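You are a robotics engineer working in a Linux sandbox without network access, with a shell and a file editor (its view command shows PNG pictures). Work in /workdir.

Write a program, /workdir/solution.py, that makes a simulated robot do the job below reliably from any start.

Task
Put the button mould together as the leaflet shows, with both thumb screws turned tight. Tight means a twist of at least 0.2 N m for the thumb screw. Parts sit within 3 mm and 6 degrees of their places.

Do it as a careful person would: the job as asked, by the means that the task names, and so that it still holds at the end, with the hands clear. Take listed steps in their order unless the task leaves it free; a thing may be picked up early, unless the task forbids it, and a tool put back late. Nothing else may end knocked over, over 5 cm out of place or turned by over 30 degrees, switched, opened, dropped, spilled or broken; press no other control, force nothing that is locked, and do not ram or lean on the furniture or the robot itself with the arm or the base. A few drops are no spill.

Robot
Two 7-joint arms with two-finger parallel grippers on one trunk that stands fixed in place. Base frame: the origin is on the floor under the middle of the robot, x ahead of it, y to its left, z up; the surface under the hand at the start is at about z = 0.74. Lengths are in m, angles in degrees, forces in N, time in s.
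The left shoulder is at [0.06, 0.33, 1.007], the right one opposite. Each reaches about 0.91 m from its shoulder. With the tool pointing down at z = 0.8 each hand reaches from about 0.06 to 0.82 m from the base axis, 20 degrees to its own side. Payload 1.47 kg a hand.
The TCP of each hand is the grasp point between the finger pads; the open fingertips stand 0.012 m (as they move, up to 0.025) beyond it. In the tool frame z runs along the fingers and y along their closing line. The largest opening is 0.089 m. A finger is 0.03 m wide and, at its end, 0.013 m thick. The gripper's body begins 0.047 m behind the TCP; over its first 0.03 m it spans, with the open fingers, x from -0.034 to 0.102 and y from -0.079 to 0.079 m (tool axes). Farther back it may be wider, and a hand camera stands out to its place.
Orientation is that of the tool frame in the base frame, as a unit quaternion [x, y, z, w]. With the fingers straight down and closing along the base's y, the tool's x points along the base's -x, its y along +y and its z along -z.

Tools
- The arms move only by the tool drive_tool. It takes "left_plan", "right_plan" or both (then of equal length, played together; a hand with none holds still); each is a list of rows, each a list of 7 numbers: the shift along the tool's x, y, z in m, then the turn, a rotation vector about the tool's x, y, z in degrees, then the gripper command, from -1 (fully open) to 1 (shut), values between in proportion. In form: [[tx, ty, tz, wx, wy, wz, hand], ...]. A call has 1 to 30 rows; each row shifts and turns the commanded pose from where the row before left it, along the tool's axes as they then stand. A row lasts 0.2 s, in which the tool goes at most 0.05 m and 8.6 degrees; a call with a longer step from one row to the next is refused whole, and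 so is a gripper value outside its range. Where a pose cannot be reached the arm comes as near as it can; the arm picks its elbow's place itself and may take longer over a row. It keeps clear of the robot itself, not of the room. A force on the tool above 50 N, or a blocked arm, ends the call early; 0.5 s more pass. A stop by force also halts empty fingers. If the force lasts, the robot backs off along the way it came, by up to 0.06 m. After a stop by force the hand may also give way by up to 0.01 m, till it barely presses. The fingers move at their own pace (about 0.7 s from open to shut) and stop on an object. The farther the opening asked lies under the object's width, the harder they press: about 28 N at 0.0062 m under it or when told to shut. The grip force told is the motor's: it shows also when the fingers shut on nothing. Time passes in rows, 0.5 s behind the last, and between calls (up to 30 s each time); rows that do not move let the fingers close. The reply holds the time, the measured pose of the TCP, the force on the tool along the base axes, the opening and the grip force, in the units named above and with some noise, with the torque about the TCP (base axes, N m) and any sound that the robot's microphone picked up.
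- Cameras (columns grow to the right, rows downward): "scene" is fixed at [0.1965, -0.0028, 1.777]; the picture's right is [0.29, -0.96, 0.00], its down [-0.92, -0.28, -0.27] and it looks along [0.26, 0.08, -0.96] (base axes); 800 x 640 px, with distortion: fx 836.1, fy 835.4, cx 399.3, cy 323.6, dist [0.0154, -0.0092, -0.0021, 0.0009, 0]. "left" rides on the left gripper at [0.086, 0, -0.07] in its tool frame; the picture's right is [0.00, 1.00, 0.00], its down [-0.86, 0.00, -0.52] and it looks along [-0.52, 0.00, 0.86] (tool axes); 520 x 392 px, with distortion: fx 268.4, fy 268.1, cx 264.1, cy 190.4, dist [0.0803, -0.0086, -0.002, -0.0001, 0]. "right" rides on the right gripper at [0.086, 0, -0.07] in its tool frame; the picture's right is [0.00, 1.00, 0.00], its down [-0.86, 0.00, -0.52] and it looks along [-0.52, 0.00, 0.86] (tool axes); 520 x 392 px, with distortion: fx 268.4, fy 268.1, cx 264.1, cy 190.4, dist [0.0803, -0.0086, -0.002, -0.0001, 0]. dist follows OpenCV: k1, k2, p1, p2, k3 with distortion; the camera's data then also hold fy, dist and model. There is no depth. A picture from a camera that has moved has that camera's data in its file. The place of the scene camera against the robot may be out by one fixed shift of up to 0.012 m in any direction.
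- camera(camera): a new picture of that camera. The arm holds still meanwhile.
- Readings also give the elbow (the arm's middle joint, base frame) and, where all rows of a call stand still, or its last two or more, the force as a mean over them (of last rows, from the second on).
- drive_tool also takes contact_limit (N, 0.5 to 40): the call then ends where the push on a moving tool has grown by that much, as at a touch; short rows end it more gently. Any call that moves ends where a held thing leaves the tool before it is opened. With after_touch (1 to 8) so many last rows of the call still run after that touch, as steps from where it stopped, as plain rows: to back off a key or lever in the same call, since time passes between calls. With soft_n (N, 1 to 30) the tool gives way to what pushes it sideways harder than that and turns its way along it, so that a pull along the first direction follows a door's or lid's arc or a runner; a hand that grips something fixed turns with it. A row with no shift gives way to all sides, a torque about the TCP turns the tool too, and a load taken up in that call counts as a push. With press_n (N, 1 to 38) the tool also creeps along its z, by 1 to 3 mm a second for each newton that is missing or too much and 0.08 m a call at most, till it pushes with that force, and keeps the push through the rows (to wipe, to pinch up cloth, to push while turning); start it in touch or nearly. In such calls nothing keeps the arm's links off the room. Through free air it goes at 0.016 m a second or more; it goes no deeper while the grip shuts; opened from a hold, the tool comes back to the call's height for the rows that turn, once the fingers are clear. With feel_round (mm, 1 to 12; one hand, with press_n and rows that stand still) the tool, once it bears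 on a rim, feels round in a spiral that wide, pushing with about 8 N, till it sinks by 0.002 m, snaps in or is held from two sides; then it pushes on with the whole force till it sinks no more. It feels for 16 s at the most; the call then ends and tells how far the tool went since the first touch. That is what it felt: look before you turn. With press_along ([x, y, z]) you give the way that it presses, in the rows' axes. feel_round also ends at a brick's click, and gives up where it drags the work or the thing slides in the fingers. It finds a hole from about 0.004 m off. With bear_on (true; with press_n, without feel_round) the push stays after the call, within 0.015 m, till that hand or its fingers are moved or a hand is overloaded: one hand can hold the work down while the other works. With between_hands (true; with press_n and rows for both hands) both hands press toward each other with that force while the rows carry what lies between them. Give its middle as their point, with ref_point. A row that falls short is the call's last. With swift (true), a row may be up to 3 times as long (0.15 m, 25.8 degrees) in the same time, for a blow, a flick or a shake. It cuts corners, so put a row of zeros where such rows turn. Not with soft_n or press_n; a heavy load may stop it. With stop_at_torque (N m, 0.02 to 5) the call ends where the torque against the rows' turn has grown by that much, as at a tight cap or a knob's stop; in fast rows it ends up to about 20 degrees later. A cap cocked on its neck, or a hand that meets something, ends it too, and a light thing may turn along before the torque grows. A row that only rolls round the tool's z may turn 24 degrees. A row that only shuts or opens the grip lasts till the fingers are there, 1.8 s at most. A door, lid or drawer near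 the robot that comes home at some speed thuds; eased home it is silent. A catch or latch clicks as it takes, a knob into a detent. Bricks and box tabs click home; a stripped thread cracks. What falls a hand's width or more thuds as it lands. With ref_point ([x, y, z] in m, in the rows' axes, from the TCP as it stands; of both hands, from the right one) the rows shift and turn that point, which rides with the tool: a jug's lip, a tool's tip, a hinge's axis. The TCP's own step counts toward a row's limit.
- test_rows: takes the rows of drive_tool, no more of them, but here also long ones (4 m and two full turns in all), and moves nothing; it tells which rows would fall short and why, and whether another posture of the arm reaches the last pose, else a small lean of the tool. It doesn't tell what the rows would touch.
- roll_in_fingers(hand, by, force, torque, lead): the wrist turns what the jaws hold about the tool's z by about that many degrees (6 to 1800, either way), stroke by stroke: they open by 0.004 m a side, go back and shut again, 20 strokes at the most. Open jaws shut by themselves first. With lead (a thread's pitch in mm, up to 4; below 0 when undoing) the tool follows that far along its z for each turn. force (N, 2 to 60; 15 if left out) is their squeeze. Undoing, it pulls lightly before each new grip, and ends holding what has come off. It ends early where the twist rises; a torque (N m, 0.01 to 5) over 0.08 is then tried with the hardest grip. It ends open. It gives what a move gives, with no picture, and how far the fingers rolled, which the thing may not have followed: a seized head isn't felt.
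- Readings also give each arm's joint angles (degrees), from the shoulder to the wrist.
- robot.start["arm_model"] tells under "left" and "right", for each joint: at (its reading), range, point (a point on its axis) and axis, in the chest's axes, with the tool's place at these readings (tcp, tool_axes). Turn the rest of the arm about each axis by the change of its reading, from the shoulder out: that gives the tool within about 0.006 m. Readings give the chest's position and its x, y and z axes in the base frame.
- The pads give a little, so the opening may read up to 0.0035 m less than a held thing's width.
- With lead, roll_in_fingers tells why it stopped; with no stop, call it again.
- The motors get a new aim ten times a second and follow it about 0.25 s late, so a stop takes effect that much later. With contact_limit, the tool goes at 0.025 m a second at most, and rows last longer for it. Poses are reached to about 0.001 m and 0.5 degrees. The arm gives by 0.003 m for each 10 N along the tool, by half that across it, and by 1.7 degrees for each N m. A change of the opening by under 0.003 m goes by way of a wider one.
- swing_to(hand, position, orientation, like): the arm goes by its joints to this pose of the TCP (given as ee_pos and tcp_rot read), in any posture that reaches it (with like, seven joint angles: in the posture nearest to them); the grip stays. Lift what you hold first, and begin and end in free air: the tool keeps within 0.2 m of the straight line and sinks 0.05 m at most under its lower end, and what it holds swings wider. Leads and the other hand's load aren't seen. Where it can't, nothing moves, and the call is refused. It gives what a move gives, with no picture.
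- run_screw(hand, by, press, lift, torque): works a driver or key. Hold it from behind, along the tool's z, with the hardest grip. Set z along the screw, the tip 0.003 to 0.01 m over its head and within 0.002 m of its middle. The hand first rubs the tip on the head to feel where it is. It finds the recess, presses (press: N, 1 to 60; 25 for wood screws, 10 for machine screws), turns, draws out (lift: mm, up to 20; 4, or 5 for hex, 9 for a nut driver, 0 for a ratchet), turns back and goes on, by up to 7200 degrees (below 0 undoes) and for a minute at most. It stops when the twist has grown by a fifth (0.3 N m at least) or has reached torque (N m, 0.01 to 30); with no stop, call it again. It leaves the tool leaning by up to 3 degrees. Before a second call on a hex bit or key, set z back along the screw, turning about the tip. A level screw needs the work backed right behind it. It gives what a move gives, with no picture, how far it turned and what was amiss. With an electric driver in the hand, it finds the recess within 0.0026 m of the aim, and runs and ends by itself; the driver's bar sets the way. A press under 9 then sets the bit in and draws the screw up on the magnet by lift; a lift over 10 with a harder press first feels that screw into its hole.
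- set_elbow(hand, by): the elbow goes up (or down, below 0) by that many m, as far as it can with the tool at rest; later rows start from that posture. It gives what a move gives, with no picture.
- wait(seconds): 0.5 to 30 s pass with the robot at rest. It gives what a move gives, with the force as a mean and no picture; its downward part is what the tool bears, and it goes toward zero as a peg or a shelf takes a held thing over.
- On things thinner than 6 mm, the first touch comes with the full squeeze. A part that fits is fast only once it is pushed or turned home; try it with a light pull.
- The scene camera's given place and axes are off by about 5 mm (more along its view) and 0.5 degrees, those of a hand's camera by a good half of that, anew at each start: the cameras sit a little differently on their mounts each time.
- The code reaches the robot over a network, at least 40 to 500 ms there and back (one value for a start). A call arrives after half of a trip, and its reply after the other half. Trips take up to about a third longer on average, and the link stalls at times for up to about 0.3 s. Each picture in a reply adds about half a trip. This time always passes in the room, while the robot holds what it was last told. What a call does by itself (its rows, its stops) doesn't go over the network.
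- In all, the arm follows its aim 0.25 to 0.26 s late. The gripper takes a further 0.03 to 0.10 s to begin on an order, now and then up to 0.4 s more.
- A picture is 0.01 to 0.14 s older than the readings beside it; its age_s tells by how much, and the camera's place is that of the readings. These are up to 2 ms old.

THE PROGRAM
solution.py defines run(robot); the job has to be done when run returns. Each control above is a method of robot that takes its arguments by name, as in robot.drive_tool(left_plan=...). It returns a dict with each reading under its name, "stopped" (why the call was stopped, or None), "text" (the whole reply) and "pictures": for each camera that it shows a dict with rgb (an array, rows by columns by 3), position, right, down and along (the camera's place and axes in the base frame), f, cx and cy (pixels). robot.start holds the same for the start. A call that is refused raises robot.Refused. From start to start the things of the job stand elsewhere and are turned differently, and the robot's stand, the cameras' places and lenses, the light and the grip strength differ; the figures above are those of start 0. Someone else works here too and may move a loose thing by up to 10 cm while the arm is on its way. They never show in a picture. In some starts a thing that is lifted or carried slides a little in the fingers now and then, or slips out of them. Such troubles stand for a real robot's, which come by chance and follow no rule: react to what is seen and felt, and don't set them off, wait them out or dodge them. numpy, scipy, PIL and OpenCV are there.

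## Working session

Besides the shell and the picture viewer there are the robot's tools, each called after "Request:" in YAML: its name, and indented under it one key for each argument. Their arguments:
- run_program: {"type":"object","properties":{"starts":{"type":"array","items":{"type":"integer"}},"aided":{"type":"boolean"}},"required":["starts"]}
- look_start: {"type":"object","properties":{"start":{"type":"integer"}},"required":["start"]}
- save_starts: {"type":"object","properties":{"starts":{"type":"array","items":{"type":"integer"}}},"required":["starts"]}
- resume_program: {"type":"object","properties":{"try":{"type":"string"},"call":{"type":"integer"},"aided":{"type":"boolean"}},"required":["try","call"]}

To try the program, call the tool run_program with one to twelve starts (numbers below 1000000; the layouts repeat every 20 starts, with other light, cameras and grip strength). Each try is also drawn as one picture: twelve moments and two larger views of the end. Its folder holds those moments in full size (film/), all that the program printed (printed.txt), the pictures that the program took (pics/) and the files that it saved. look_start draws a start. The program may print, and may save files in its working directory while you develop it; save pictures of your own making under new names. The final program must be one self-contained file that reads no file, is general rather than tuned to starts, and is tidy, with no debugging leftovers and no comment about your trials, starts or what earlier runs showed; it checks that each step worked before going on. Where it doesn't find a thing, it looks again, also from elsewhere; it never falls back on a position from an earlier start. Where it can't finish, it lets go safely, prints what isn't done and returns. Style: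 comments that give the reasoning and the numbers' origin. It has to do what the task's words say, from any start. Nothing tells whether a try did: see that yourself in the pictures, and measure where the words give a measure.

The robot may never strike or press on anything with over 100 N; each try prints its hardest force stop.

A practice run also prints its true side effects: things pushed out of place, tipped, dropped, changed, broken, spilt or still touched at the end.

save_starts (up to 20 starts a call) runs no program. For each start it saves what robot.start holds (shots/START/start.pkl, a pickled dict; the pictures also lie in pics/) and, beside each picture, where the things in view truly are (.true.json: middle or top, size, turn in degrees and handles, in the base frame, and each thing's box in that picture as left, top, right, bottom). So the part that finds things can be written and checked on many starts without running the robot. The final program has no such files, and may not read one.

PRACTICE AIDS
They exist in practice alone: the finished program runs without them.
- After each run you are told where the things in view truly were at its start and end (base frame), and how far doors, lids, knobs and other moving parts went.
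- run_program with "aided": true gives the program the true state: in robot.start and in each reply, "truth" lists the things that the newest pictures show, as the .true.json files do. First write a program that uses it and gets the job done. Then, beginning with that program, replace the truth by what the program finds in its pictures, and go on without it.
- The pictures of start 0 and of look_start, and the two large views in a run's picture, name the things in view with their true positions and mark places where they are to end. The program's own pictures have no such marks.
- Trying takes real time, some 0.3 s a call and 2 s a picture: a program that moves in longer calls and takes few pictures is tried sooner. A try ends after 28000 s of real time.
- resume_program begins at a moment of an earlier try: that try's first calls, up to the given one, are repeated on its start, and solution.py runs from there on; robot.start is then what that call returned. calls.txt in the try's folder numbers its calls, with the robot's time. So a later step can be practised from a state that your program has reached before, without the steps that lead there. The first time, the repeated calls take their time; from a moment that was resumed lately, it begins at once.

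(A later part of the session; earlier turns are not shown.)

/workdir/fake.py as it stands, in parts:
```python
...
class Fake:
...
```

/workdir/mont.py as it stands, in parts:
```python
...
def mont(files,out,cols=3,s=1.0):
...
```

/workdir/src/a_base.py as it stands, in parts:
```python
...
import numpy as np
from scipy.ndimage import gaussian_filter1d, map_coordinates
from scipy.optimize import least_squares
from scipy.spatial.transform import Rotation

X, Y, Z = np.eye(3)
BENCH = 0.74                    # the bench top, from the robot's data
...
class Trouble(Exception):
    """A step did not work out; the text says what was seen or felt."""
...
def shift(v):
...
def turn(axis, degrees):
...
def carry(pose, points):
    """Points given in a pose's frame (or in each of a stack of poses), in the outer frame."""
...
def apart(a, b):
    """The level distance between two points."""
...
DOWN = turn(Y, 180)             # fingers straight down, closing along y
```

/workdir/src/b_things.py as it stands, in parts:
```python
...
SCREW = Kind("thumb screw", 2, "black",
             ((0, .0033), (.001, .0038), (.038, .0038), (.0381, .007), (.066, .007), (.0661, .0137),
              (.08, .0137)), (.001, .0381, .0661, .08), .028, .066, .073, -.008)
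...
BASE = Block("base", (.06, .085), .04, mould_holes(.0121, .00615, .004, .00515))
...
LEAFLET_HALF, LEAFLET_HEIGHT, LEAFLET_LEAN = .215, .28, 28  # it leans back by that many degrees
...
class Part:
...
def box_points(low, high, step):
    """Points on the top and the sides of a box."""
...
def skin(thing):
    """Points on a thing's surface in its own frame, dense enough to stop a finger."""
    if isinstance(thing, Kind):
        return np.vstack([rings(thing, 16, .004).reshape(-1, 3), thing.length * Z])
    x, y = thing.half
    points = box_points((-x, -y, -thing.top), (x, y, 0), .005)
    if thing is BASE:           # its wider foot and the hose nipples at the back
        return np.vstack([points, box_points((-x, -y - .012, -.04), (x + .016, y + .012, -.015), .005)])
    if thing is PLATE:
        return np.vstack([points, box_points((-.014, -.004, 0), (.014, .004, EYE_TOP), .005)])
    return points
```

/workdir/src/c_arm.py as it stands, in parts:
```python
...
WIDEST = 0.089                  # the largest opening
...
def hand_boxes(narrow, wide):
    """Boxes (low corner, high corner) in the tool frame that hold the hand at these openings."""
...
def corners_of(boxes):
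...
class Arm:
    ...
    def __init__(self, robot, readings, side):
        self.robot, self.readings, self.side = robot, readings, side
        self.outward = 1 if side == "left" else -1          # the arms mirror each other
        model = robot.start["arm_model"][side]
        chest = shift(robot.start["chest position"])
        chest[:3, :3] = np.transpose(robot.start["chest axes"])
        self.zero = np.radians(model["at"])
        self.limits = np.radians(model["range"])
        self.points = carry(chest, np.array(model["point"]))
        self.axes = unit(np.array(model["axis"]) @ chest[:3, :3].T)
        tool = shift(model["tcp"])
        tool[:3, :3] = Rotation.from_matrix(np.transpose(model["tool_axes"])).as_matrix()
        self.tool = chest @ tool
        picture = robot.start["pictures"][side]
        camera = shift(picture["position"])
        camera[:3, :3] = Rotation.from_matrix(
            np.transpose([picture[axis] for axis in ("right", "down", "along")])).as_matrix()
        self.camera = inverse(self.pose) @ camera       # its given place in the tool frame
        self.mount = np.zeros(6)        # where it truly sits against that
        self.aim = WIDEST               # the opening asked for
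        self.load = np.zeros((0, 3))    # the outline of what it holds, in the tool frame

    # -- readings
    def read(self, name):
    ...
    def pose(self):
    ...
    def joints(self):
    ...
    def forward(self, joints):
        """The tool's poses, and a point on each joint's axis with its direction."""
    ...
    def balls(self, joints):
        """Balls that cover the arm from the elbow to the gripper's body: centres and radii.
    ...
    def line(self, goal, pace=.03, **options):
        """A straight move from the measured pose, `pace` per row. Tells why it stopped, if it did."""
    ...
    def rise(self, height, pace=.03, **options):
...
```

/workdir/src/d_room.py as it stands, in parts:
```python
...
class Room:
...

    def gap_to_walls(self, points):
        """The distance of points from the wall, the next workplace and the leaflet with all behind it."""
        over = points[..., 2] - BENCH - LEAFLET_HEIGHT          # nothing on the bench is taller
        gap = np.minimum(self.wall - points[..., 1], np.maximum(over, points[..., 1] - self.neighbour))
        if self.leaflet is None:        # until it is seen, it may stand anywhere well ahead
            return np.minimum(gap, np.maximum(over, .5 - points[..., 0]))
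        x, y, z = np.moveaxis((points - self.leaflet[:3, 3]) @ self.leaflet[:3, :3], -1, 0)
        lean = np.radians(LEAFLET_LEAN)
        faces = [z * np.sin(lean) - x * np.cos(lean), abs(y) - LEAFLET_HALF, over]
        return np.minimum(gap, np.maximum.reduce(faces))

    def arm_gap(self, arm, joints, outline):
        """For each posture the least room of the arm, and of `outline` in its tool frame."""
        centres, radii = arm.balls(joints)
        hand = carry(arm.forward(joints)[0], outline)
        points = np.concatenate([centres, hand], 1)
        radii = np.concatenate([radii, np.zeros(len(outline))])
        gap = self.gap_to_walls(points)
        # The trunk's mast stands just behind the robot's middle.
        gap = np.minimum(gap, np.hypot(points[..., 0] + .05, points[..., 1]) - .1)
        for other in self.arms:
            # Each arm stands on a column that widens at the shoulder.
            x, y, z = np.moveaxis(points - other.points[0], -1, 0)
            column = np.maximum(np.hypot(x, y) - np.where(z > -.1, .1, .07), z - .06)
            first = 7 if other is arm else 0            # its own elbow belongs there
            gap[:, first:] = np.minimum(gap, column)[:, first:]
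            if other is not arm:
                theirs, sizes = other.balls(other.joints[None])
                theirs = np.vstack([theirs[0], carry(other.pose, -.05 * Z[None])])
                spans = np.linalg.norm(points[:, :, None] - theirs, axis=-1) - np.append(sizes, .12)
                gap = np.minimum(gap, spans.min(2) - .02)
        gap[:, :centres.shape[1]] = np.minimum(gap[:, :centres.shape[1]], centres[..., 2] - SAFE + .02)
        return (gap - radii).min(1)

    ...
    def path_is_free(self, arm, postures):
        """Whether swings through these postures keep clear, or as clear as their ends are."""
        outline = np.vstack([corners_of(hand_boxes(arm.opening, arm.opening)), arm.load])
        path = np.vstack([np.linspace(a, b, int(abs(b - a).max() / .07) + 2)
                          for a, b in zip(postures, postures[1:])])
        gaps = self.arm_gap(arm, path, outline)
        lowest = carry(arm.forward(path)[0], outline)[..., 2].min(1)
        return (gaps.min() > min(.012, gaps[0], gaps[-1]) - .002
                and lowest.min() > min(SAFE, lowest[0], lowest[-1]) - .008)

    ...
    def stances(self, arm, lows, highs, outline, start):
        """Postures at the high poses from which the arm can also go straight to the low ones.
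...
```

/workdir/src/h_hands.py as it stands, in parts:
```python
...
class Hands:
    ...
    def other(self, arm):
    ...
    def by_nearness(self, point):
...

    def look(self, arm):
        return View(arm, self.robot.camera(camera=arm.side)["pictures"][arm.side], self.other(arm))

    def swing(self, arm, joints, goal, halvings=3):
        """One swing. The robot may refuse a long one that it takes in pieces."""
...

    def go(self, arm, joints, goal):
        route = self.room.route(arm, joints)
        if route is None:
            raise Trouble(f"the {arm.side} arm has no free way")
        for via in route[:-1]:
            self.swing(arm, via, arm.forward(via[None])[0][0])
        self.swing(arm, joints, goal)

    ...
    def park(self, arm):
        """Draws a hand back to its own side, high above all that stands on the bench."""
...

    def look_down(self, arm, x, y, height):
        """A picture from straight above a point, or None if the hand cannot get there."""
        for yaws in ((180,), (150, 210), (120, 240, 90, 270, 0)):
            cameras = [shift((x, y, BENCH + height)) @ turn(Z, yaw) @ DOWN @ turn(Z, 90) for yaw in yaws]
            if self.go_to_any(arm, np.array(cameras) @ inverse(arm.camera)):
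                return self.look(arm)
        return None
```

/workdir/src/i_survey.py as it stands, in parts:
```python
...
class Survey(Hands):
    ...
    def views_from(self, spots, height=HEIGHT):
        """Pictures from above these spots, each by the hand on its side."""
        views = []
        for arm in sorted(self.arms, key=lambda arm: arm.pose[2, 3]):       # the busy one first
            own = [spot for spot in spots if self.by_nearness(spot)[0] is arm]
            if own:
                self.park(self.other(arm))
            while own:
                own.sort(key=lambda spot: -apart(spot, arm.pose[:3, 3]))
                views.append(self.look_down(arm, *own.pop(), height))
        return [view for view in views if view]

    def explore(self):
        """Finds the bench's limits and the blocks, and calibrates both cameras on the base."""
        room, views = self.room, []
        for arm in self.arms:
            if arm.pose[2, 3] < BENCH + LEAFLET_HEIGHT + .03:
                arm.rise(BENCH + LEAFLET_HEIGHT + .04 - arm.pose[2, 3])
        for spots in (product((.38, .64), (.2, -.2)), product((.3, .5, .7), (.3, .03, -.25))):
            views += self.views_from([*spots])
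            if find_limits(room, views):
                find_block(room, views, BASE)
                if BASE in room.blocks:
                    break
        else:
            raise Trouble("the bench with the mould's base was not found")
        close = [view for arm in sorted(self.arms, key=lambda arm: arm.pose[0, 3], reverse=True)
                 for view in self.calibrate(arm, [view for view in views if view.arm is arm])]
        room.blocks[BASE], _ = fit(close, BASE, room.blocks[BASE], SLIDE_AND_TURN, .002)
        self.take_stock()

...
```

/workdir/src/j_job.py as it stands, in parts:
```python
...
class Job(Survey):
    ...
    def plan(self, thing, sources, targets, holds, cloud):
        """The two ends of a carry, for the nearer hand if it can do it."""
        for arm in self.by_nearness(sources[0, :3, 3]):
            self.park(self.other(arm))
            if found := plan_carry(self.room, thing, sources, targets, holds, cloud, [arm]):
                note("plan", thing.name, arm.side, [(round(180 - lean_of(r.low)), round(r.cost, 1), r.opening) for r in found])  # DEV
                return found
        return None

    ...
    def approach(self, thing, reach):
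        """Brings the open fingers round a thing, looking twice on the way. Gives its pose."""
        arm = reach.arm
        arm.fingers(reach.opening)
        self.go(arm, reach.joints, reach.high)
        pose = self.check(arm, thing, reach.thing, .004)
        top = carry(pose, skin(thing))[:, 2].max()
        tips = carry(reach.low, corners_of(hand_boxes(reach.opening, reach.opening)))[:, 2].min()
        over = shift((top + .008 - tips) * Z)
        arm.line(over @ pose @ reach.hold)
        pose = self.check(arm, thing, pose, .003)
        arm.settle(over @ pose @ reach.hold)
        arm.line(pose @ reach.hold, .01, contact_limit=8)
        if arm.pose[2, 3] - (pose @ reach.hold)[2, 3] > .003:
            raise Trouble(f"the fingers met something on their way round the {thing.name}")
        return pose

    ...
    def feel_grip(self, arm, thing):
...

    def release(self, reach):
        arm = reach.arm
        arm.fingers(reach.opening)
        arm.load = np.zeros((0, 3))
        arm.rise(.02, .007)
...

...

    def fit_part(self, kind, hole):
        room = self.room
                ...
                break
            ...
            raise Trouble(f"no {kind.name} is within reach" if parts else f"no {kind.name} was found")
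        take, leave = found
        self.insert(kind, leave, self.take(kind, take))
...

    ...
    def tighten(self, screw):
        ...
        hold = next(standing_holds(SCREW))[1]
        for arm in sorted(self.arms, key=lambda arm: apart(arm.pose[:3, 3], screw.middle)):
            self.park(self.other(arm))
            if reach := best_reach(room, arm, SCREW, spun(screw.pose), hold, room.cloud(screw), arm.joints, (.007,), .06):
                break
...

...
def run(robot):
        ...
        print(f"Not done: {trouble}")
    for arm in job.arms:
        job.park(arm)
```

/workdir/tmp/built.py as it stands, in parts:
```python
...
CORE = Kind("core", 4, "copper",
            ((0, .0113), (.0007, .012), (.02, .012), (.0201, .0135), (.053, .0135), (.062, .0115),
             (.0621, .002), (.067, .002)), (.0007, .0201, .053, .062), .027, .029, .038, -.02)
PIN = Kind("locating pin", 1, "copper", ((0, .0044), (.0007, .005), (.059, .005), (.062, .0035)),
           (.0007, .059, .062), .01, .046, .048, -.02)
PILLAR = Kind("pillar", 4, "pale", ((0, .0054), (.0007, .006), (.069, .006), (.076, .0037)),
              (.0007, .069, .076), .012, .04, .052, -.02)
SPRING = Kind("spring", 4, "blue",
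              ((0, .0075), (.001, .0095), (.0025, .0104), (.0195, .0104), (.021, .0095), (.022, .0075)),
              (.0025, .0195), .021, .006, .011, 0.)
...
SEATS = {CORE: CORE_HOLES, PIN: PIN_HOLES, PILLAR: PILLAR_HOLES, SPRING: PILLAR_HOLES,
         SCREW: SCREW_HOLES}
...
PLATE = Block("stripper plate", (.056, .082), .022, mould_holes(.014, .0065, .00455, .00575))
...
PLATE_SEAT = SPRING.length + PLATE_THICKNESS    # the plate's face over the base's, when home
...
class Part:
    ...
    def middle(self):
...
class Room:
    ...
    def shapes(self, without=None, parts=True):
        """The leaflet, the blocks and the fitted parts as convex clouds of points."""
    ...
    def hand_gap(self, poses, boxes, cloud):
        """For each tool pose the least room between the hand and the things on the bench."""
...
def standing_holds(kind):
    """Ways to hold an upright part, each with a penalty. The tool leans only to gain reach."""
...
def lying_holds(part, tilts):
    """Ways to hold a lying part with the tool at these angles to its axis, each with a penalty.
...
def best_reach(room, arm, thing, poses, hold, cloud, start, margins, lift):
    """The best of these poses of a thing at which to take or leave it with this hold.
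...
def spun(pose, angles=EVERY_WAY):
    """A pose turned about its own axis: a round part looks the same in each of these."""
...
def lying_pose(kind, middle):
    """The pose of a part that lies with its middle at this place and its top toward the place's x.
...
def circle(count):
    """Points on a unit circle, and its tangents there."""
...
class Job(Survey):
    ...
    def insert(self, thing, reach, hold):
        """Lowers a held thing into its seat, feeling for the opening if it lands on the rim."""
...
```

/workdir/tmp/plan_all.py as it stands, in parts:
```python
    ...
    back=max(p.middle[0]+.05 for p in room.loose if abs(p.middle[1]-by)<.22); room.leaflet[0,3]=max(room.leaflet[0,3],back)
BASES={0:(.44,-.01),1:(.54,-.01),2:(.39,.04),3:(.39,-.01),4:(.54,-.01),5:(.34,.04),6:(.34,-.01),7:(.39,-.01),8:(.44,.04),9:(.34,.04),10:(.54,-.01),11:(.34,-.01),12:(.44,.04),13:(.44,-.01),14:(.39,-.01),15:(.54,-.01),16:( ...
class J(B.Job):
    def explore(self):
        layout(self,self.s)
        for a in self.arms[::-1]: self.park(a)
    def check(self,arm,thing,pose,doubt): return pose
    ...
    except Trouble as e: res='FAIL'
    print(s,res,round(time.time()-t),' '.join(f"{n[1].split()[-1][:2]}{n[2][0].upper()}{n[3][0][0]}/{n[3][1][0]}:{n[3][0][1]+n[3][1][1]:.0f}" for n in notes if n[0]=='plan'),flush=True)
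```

View /workdir/tmp/m.png

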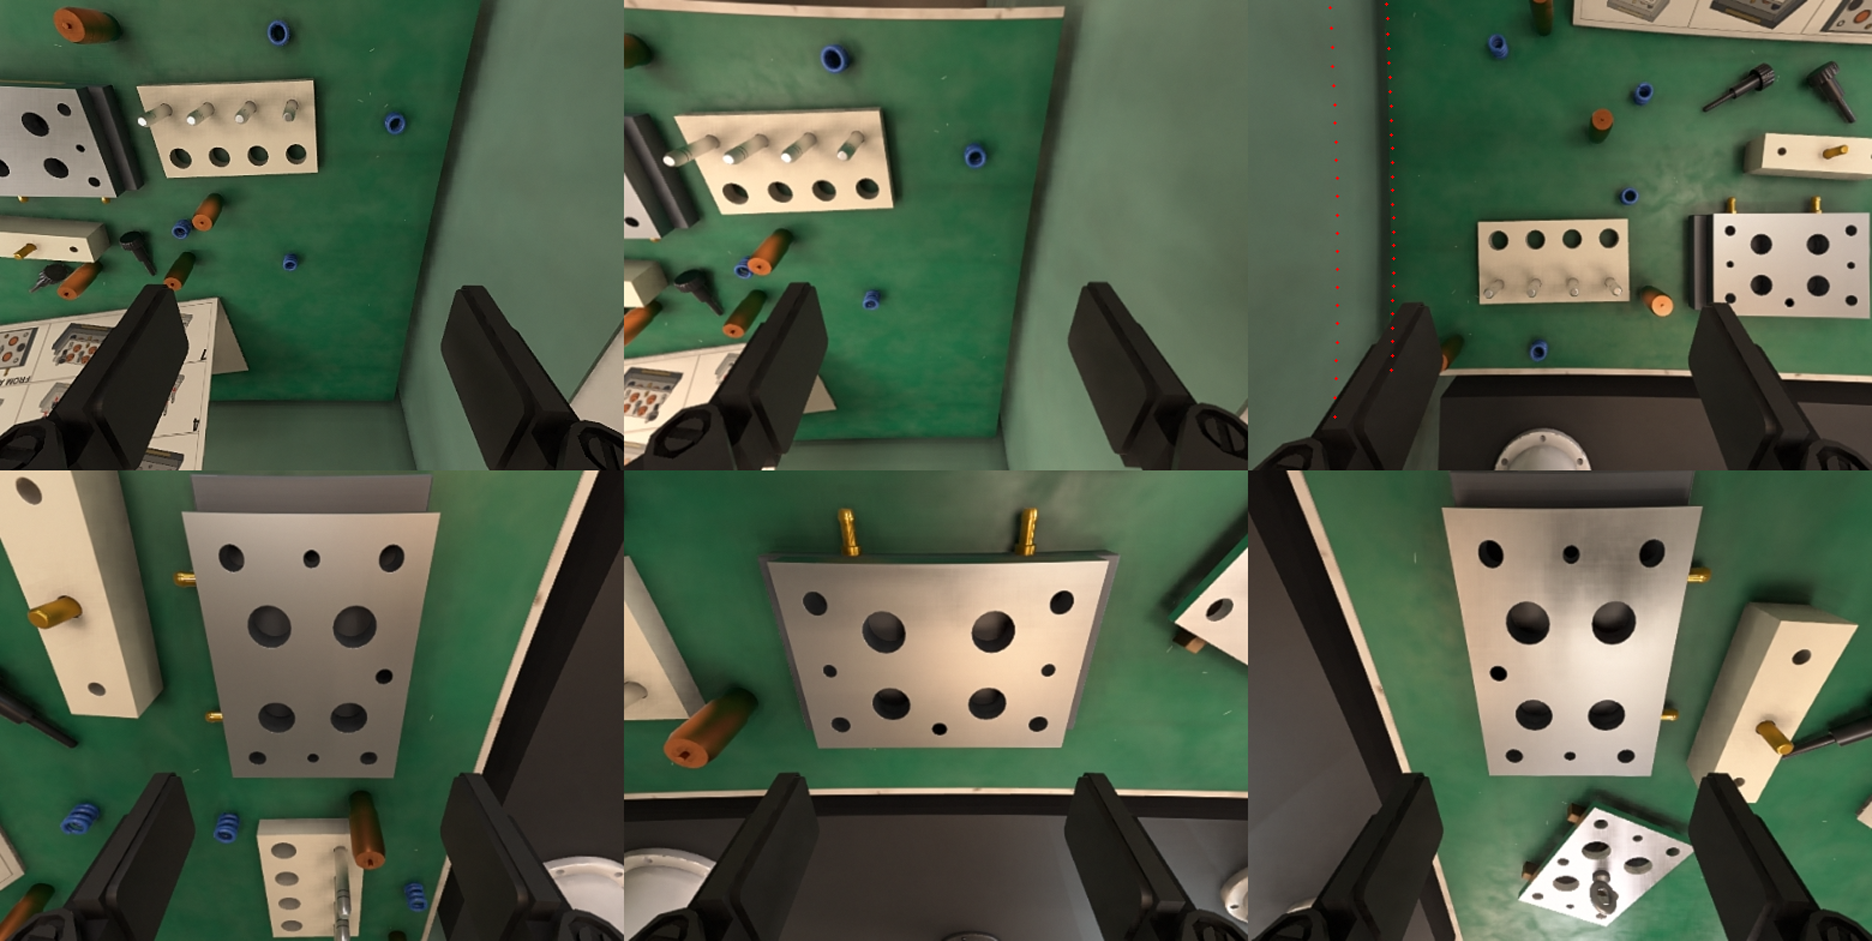

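```bash
cd /workdir && python3 - <<'E'
s=open('src/b_things.py').read()
s=s.replace('''        return np.vstack([points, box_points((-x, -y - .012, -.04), (x + .016, y + .012, -.015), .005)])''',
'''        return np.vstack([points, box_points((-x - .003, -y - .016, -.04), (x + .003, y + .016, -.02), .005),
                          *(box_points((x, side - .005, -.03), (x + .027, side + .005, -.008), .005)
                            for side in (-.05, .05))])''')
open('src/b_things.py','w').write(s)

s=open('src/c_arm.py').read()
s=s.replace('''        self.aim = WIDEST               # the opening asked for
''','''        self.aim = WIDEST               # the opening asked for
        self.resting = self.joints      # the posture in which it waits while the other arm works
''')
open('src/c_arm.py','w').write(s)

s=open('src/d_room.py').read()
s=s.replace('''    def arm_gap(self, arm, joints, outline):
        """For each posture the least room of the arm, and of `outline` in its tool frame."""''',
'''    def arm_gap(self, arm, joints, outline, now=False):
        """For each posture the least room of the arm, and of `outline` in its tool frame.

        The other arm is taken as it stands `now`, or else as resting.
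        """''')
s=s.replace('''                theirs, sizes = other.balls(other.joints[None])
                theirs = np.vstack([theirs[0], carry(other.pose, -.05 * Z[None])])
''','''                posture = (other.joints if now else other.resting)[None]
                theirs, sizes = other.balls(posture)
                theirs = np.vstack([theirs[0], carry(other.forward(posture)[0][0], -.05 * Z[None])])
''')
s=s.replace("gaps = self.arm_gap(arm, path, outline)","gaps = self.arm_gap(arm, path, outline, now=True)")
s=s.replace('''    def gap_to_walls(self, points):''','''    def free_spots(self, cloud):
        """Places on the bench with room for a hand all round, the handiest first."""
        (x0, y0), (x1, y1) = self.window
        spots = np.array([*product(np.arange(x0 + .08, x1, .02), np.arange(y0 + .1, y1, .02), [BENCH])])
        room = np.minimum(self.gap_to_walls(spots) - .04, cKDTree(cloud[:, :2]).query(spots[:, :2])[0])
        # Both hands work best about 0.45 ahead and 0.2 to their own side.
        worth = np.minimum(room, .08) - .1 * np.hypot(spots[:, 0] - .45, abs(spots[:, 1]) - .2)
        chosen = []
        for k in np.argsort(-worth):
            if room[k] > .045 and all(apart(spots[k], spot) > .07 for spot in chosen):
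                chosen.append(spots[k])
        return chosen[:5]

    def gap_to_walls(self, points):''')
open('src/d_room.py','w').write(s)
s=open('src/a_base.py').read()
s=s.replace("from scipy.ndimage import gaussian_filter1d, map_coordinates","from scipy.ndimage import gaussian_filter1d")
s=s.replace("from scipy.spatial.transform","from scipy.spatial import cKDTree\nfrom scipy.spatial.transform")
open('src/a_base.py','w').write(s)

s=open('src/h_hands.py').read()
a=s.index('    def go(self'); b=s.index('    def look_down')
s=s[:a]+'''    def travel(self, arm, joints, goal):
        """Swings to a posture; tells whether there was a free way."""
        route = self.room.route(arm, joints)
        if route is not None:
            for via in route[:-1]:
                self.swing(arm, via, arm.forward(via[None])[0][0])
            self.swing(arm, joints, goal)
        return route is not None

    def go(self, reach):
        """Goes to the top of a reach. One hand works at a time, while the other rests."""
        self.rest(self.other(reach.arm))
        if not self.travel(reach.arm, reach.joints, reach.high):
            raise Trouble(f"the {reach.arm.side} arm has no free way")

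    def go_to_any(self, arm, poses):
        """Goes to the handiest of these poses; tells whether there was one."""
        poses, outline = np.array(poses), corners_of(hand_boxes(arm.opening, arm.opening))
        found = self.room.stances(arm, poses, poses, outline, arm.joints)[:4]
        if found:
            self.rest(self.other(arm))
        return any(self.travel(arm, joints, poses[k]) for _, k, joints in found)

    def rest(self, arm):
        if abs(arm.joints - arm.resting).max() > .02:
            if not self.travel(arm, arm.resting, arm.forward(arm.resting[None])[0][0]):
                raise Trouble(f"the {arm.side} arm has no free way back")
            arm.resting = arm.joints

    def make_room(self):
        """Draws both hands back to their own sides, above all that may stand on the bench."""
        height = BENCH + LEAFLET_HEIGHT + .06
        for arm in self.arms:
            if arm.pose[2, 3] < height - .03:
                arm.rise(height - .02 - arm.pose[2, 3])
                arm.resting = arm.joints
        for arm, spot in ((self.right, (.33, -.42, height)), (self.left, (.3, .3, height))):
            if not self.go_to_any(arm, [shift(spot) @ turn(Z, 180) @ DOWN]):
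                raise Trouble(f"the {arm.side} arm cannot be drawn back")
            arm.resting = arm.joints

'''+s[b:]
open('src/h_hands.py','w').write(s)

s=open('src/i_survey.py').read()
s=s.replace('''            if own:
                self.park(self.other(arm))
''','')
s=s.replace('''        for arm in self.arms:
            if arm.pose[2, 3] < BENCH + LEAFLET_HEIGHT + .03:
                arm.rise(BENCH + LEAFLET_HEIGHT + .04 - arm.pose[2, 3])
''','''        self.make_room()
''')
s=s.replace("        self.park(self.other(arm))\n","")
s=s.replace("for arm in sorted(self.arms, key=lambda arm: arm.pose[2, 3]):       # the busy one first","for arm in self.busy_first():")
s=s.replace("for arm in sorted(self.arms, key=lambda arm: arm.pose[0, 3], reverse=True)","for arm in self.busy_first()")
open('src/i_survey.py','w').write(s)
s=open('src/h_hands.py').read()
s=s.replace('''    def look(self, arm):''','''    def busy_first(self):
        return sorted(self.arms, key=lambda arm: -abs(arm.joints - arm.resting).max())

    def look(self, arm):''')
open('src/h_hands.py','w').write(s)

s=open('src/j_job.py').read()
s=s.replace('''        for arm in self.by_nearness(sources[0, :3, 3]):
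            self.park(self.other(arm))
''','''        for arm in self.by_nearness(sources[0, :3, 3]):
''')
s=s.replace("self.go(arm, reach.joints, reach.high)","self.go(reach)")
s=s.replace('''        for arm in sorted(self.arms, key=lambda arm: apart(arm.pose[:3, 3], screw.middle)):
            self.park(self.other(arm))
''','''        for arm in self.busy_first():
''')
s=s.replace('''    for arm in job.arms:
        job.park(arm)
''','''    for arm in job.busy_first():
        job.rest(arm)
''')
a=s.index('    def fit_part'); b=s.index('        take, leave = found')
s=s[:a]+'''    def plan_part(self, part, targets, cloud, tilts=(30, 42, 54, 66)):
        sources, holds = ((spun(part.pose), standing_holds(part.kind)) if part.stands
                          else (part.pose[None], lying_holds(part, tilts)))
        return self.plan(part.kind, sources, targets, [*holds], cloud)

    def move_aside(self, part, seats):
        """Puts a part where it can be taken to its seat, if no single grip suits both ends."""
        kind, cloud = part.kind, self.room.cloud(part)
        for spot, yaw in product(self.room.free_spots(cloud), (0,) if part.stands else (180, 135, 225)):
            moved = Part(kind, shift(spot) if part.stands else lying_pose(kind, shift(spot) @ turn(Z, yaw)))
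            targets = spun(moved.pose) if part.stands else moved.pose[None]
            if self.plan_part(moved, seats, cloud) and (found := self.plan_part(part, targets, cloud, (66, 81, 96, 111))):
                take, leave = found
                self.set_down(kind, leave, self.take(kind, take))
                part.pose = moved.pose
                return self.plan_part(part, seats, cloud)
        return None

    def fit_part(self, kind, hole):
        room = self.room
        # A screw is first stood in its hole; it reaches its seat by turning.
        seat = room.blocks[BASE] @ shift((*hole, 0 if kind is SCREW else kind.seat))
        parts = sorted((part for part in room.loose if part.kind is kind),
                       key=lambda part: (not part.stands, apart(part.middle, seat[:3, 3])))
        for aside, part in product((False, True), parts):
            found = (self.move_aside(part, spun(seat)) if aside
                     else self.plan_part(part, spun(seat), room.cloud(part)))
            if found:
                break
        else:
            raise Trouble(f"no {kind.name} is within reach" if parts else f"no {kind.name} was found")
'''+s[b:]
s=s.replace('''    def release(self, reach):''','''    def set_down(self, thing, reach, hold):
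        arm = reach.arm
        self.go(reach)
        self.feel_grip(arm, thing)
        arm.line(shift(.02 * Z) @ reach.thing @ hold)
        arm.line(shift(-.002 * Z) @ reach.thing @ hold, .004, contact_limit=3)
        self.release(reach)

    def release(self, reach):''')
open('src/j_job.py','w').write(s)
s=open('tmp/plan_all.py').read()
s=s.replace("for a in self.arms[::-1]: self.park(a)","self.make_room()").replace("8:(.44,.04)","8:(.44,.09)")
s=s.replace('''{n[1].split()[-1][:2]}''','''{n[1].split()[-1][:3]}''').replace("if n[0]=='plan')","if n[0]=='plan' and (n[3][0][0] or n[3][1][0] or n[3][0][1]+n[3][1][1]>3))")
open('tmp/plan_all.py','w').write(s)
E
export OMP_NUM_THREADS=1 OPENBLAS_NUM_THREADS=1; (python3 tmp/plan_all.py 2 6 8 9 12 > tmp/p0.txt 2>&1 &) ; sleep 2; python3 tmp/plan_all.py 14 15 16 18 17 > tmp/p1.txt 2>&1; sleep 10; cat tmp/p0.txt tmp/p1.txt
```

```text
2 ok 37 sprL15/15:3 sprL15/15:2 scrL15/66:1 scrR27/54:2 scrR27/54:2
no thumb screw is within reach; looking again
6 FAIL 66 corL15/15:1 corL15/15:1 scrL15/66:3 scrR15/66:1 scrR27/54:2 scrR27/54:2 scrR27/54:2 scrR27/54:2 scrR15/66:1 scrR27/54:2 scrR27/54:2 scrR15/66:1 scrL15/66:2 scrL27/54:2 scrR15/66:2 scrR15/66:2
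8 ok 25 sprL15/15:2 scrL27/54:3 scrR15/66:2
no thumb screw is within reach; looking again
9 FAIL 50 corL15/15:1 sprL15/15:3 scrL15/66:1 scrL30/30:5 scrL15/66:1 scrL15/66:1 scrL27/54:2 scrL15/66:2 scrR15/66:1 scrR27/54:2 scrR15/66:1 scrR15/66:1 scrR27/54:2 scrR27/54:2 scrR27/54:2 scrR15/66:1 scrR15/66:3
no thumb screw is within reach; looking again
12 FAIL 53 corL15/15:1 scrL15/66:2 scrR27/54:2 scrR15/66:2 scrR15/66:1 scrR27/54:2 scrR15/66:3 scrR27/54:2 scrR27/54:2 scrR15/66:2 scrR27/54:2 scrR27/54:2 scrR15/66:1 scrR27/54:2 scrR27/54:2
no thumb screw is within reach; looking again
14 FAIL 104 corL15/15:2 corL0/0:4 scrL27/54:2 scrR27/54:2 scrL15/66:1 scrL27/54:2 scrR15/66:1 scrR27/54:2 scrR15/66:2 scrR27/54:1 scrR27/54:2 scrR15/66:1 scrL15/66:1 scrL27/54:2 scrL15/66:2 scrR27/54:2 scrR15/66:1 scrR27/54:2 scrR15/66:2 scrR27/54:1 scrR27/54:2 scrR15/66:1
no thumb screw is within reach; looking again
15 FAIL 57 corL15/15:0 corL15/15:0 pinL15/15:2 sprL15/15:2 scrR27/54:2 scrR27/54:2 scrR15/66:2 scrR27/54:2 scrR27/54:2 scrR27/54:2 scrR27/54:2 scrL27/54:2 scrL27/54:2 scrR27/54:2 scrR27/54:2 scrL15/66:1 scrL27/54:2 scrL27/54:2
no thumb screw is within reach; looking again
16 FAIL 45 corL15/15:2 scrL27/54:2 scrR15/66:1 scrR27/54:2 scrR15/66:2 scrR27/54:2 scrL15/66:1 scrL27/54:2 scrL27/54:2 scrR15/66:3 scrL15/66:3 scrL27/54:2 scrL15/66:1
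18 ok 32 corL15/15:1 scrL27/54:3 scrR27/54:2 scrR30/30:4 scrR27/54:2
17 ok 25 sprL15/15:2 sprL15/15:3 scrR15/66:2 scrL27/54:2
```

```bash
cd /workdir && cat > tmp/t13.py <<'E'
import sys; sys.path.insert(0,'/workdir/tmp')
from plan_all import *
from mont import mont
ims=[]
for s in (6,9,12,14,15,16):
    job=J(fake.Fake(B,s)); job.s=s; job.explore(); room=job.room
    room.loose=[p for p in room.loose if p.kind is SCREW]
    room.fitted=[Part(k,room.seat(k,h)) for k in (CORE,PIN,PILLAR,SPRING) for h in SEATS[k]]; room.blocks[PLATE]=room.blocks[BASE]@shift(PLATE_SEAT*Z)
    im=np.zeros((600,800,3),np.uint8); uv=lambda p:np.column_stack([400-(p[:,1]-room.blocks[BASE][1,3])*1100,560-(p[:,0]-room.front)*1100]).round().astype(int)
    for q in uv(room.cloud()): cv2.circle(im,tuple(q.tolist()),1,(200,200,200))
    L=uv(room.shapes()[0][:2]); cv2.line(im,tuple(L[0].tolist()),tuple(L[1].tolist()),(0,255,255)); ims.append(im)
    for p in room.loose:
        out=[]
        for tilt in (42,54,66,81,96,111):
            for pen,h in lying_holds(p,[tilt]):
                g=room.hand_gap((p.pose@h)[None],hand_boxes(.028,.036),room.cloud(p))[0]
                r=[best_reach(room,a,SCREW,p.pose[None],h,room.cloud(p),a.joints,(.011,.007,.004),.1) is not None for a in job.arms]
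                out.append(f"{tilt}:{g*1000:.1f}{'L'*r[0]}{'R'*r[1]}")
        print(s,p.middle[:2],' '.join(out))
mont(ims,'tmp/m.png',3,.75)
E
python3 tmp/t13.py
```

```text
6 [0.56 0.3 ] 42:6.5 42:6.5 54:7.2 54:7.2 66:8.2L 66:8.2 81:8.7L 81:8.7L 96:4.6L 96:4.6L 111:5.0L 111:5.0L
6 [ 0.24 -0.12] 42:2.3 42:2.3 54:0.7 54:0.7 66:0.0 66:0.0 81:0.0 81:0.0 96:0.0 96:0.0 111:0.0 111:0.0
9 [0.55 0.09] 42:6.5 42:6.5 54:7.2 54:7.2 66:8.2 66:8.2 81:8.7 81:8.7 96:4.6 96:4.6 111:5.0 111:5.0
9 [ 0.54 -0.03] 42:6.5 42:6.5 54:7.2 54:7.2 66:8.2 66:8.2 81:8.7 81:8.7 96:4.6 96:4.6 111:0.9 111:5.0LR
12 [0.59 0.1 ] 42:0.0 42:0.0 54:0.0 54:0.0 66:0.0 66:0.0 81:0.0 81:0.0 96:0.0 96:0.0 111:0.0 111:0.0
12 [0.58 0.17] 42:6.5 42:6.5 54:7.2 54:7.2 66:8.2L 66:8.2 81:8.7L 81:8.7L 96:4.6LR 96:4.6LR 111:5.0LR 111:5.0LR
14 [ 0.39 -0.14] 42:0.0 42:0.0 54:0.0 54:0.0 66:0.0 66:0.0 81:0.0 81:0.0 96:0.0 96:0.0 111:0.0 111:0.0
14 [0.38 0.12] 42:2.4 42:2.4 54:0.0 54:0.0 66:0.0 66:0.0 81:0.0 81:0.0 96:0.0 96:0.0 111:0.0 111:0.0
15 [ 0.68 -0.22] 42:6.5 42:0.0 54:7.2R 54:0.0 66:8.2R 66:8.2R 81:8.7R 81:8.7R 96:4.6R 96:4.6R 111:5.0R 111:5.0R
15 [ 0.56 -0.15] 42:0.0 42:0.0 54:0.0 54:0.0 66:0.0 66:0.0 81:0.0 81:0.0 96:0.0 96:0.0 111:1.1 111:1.1
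16 [0.52 0.11] 42:6.5 42:6.5 54:7.2L 54:7.2 66:8.2L 66:8.2L 81:8.7LR 81:8.7LR 96:0.0 96:4.6LR 111:0.0 111:5.0LR
16 [ 0.58 -0.04] 42:0.0 42:0.0 54:0.0 54:0.0 66:0.0 66:0.0 81:0.0 81:0.0 96:0.0 96:0.0 111:0.0 111:0.0
```

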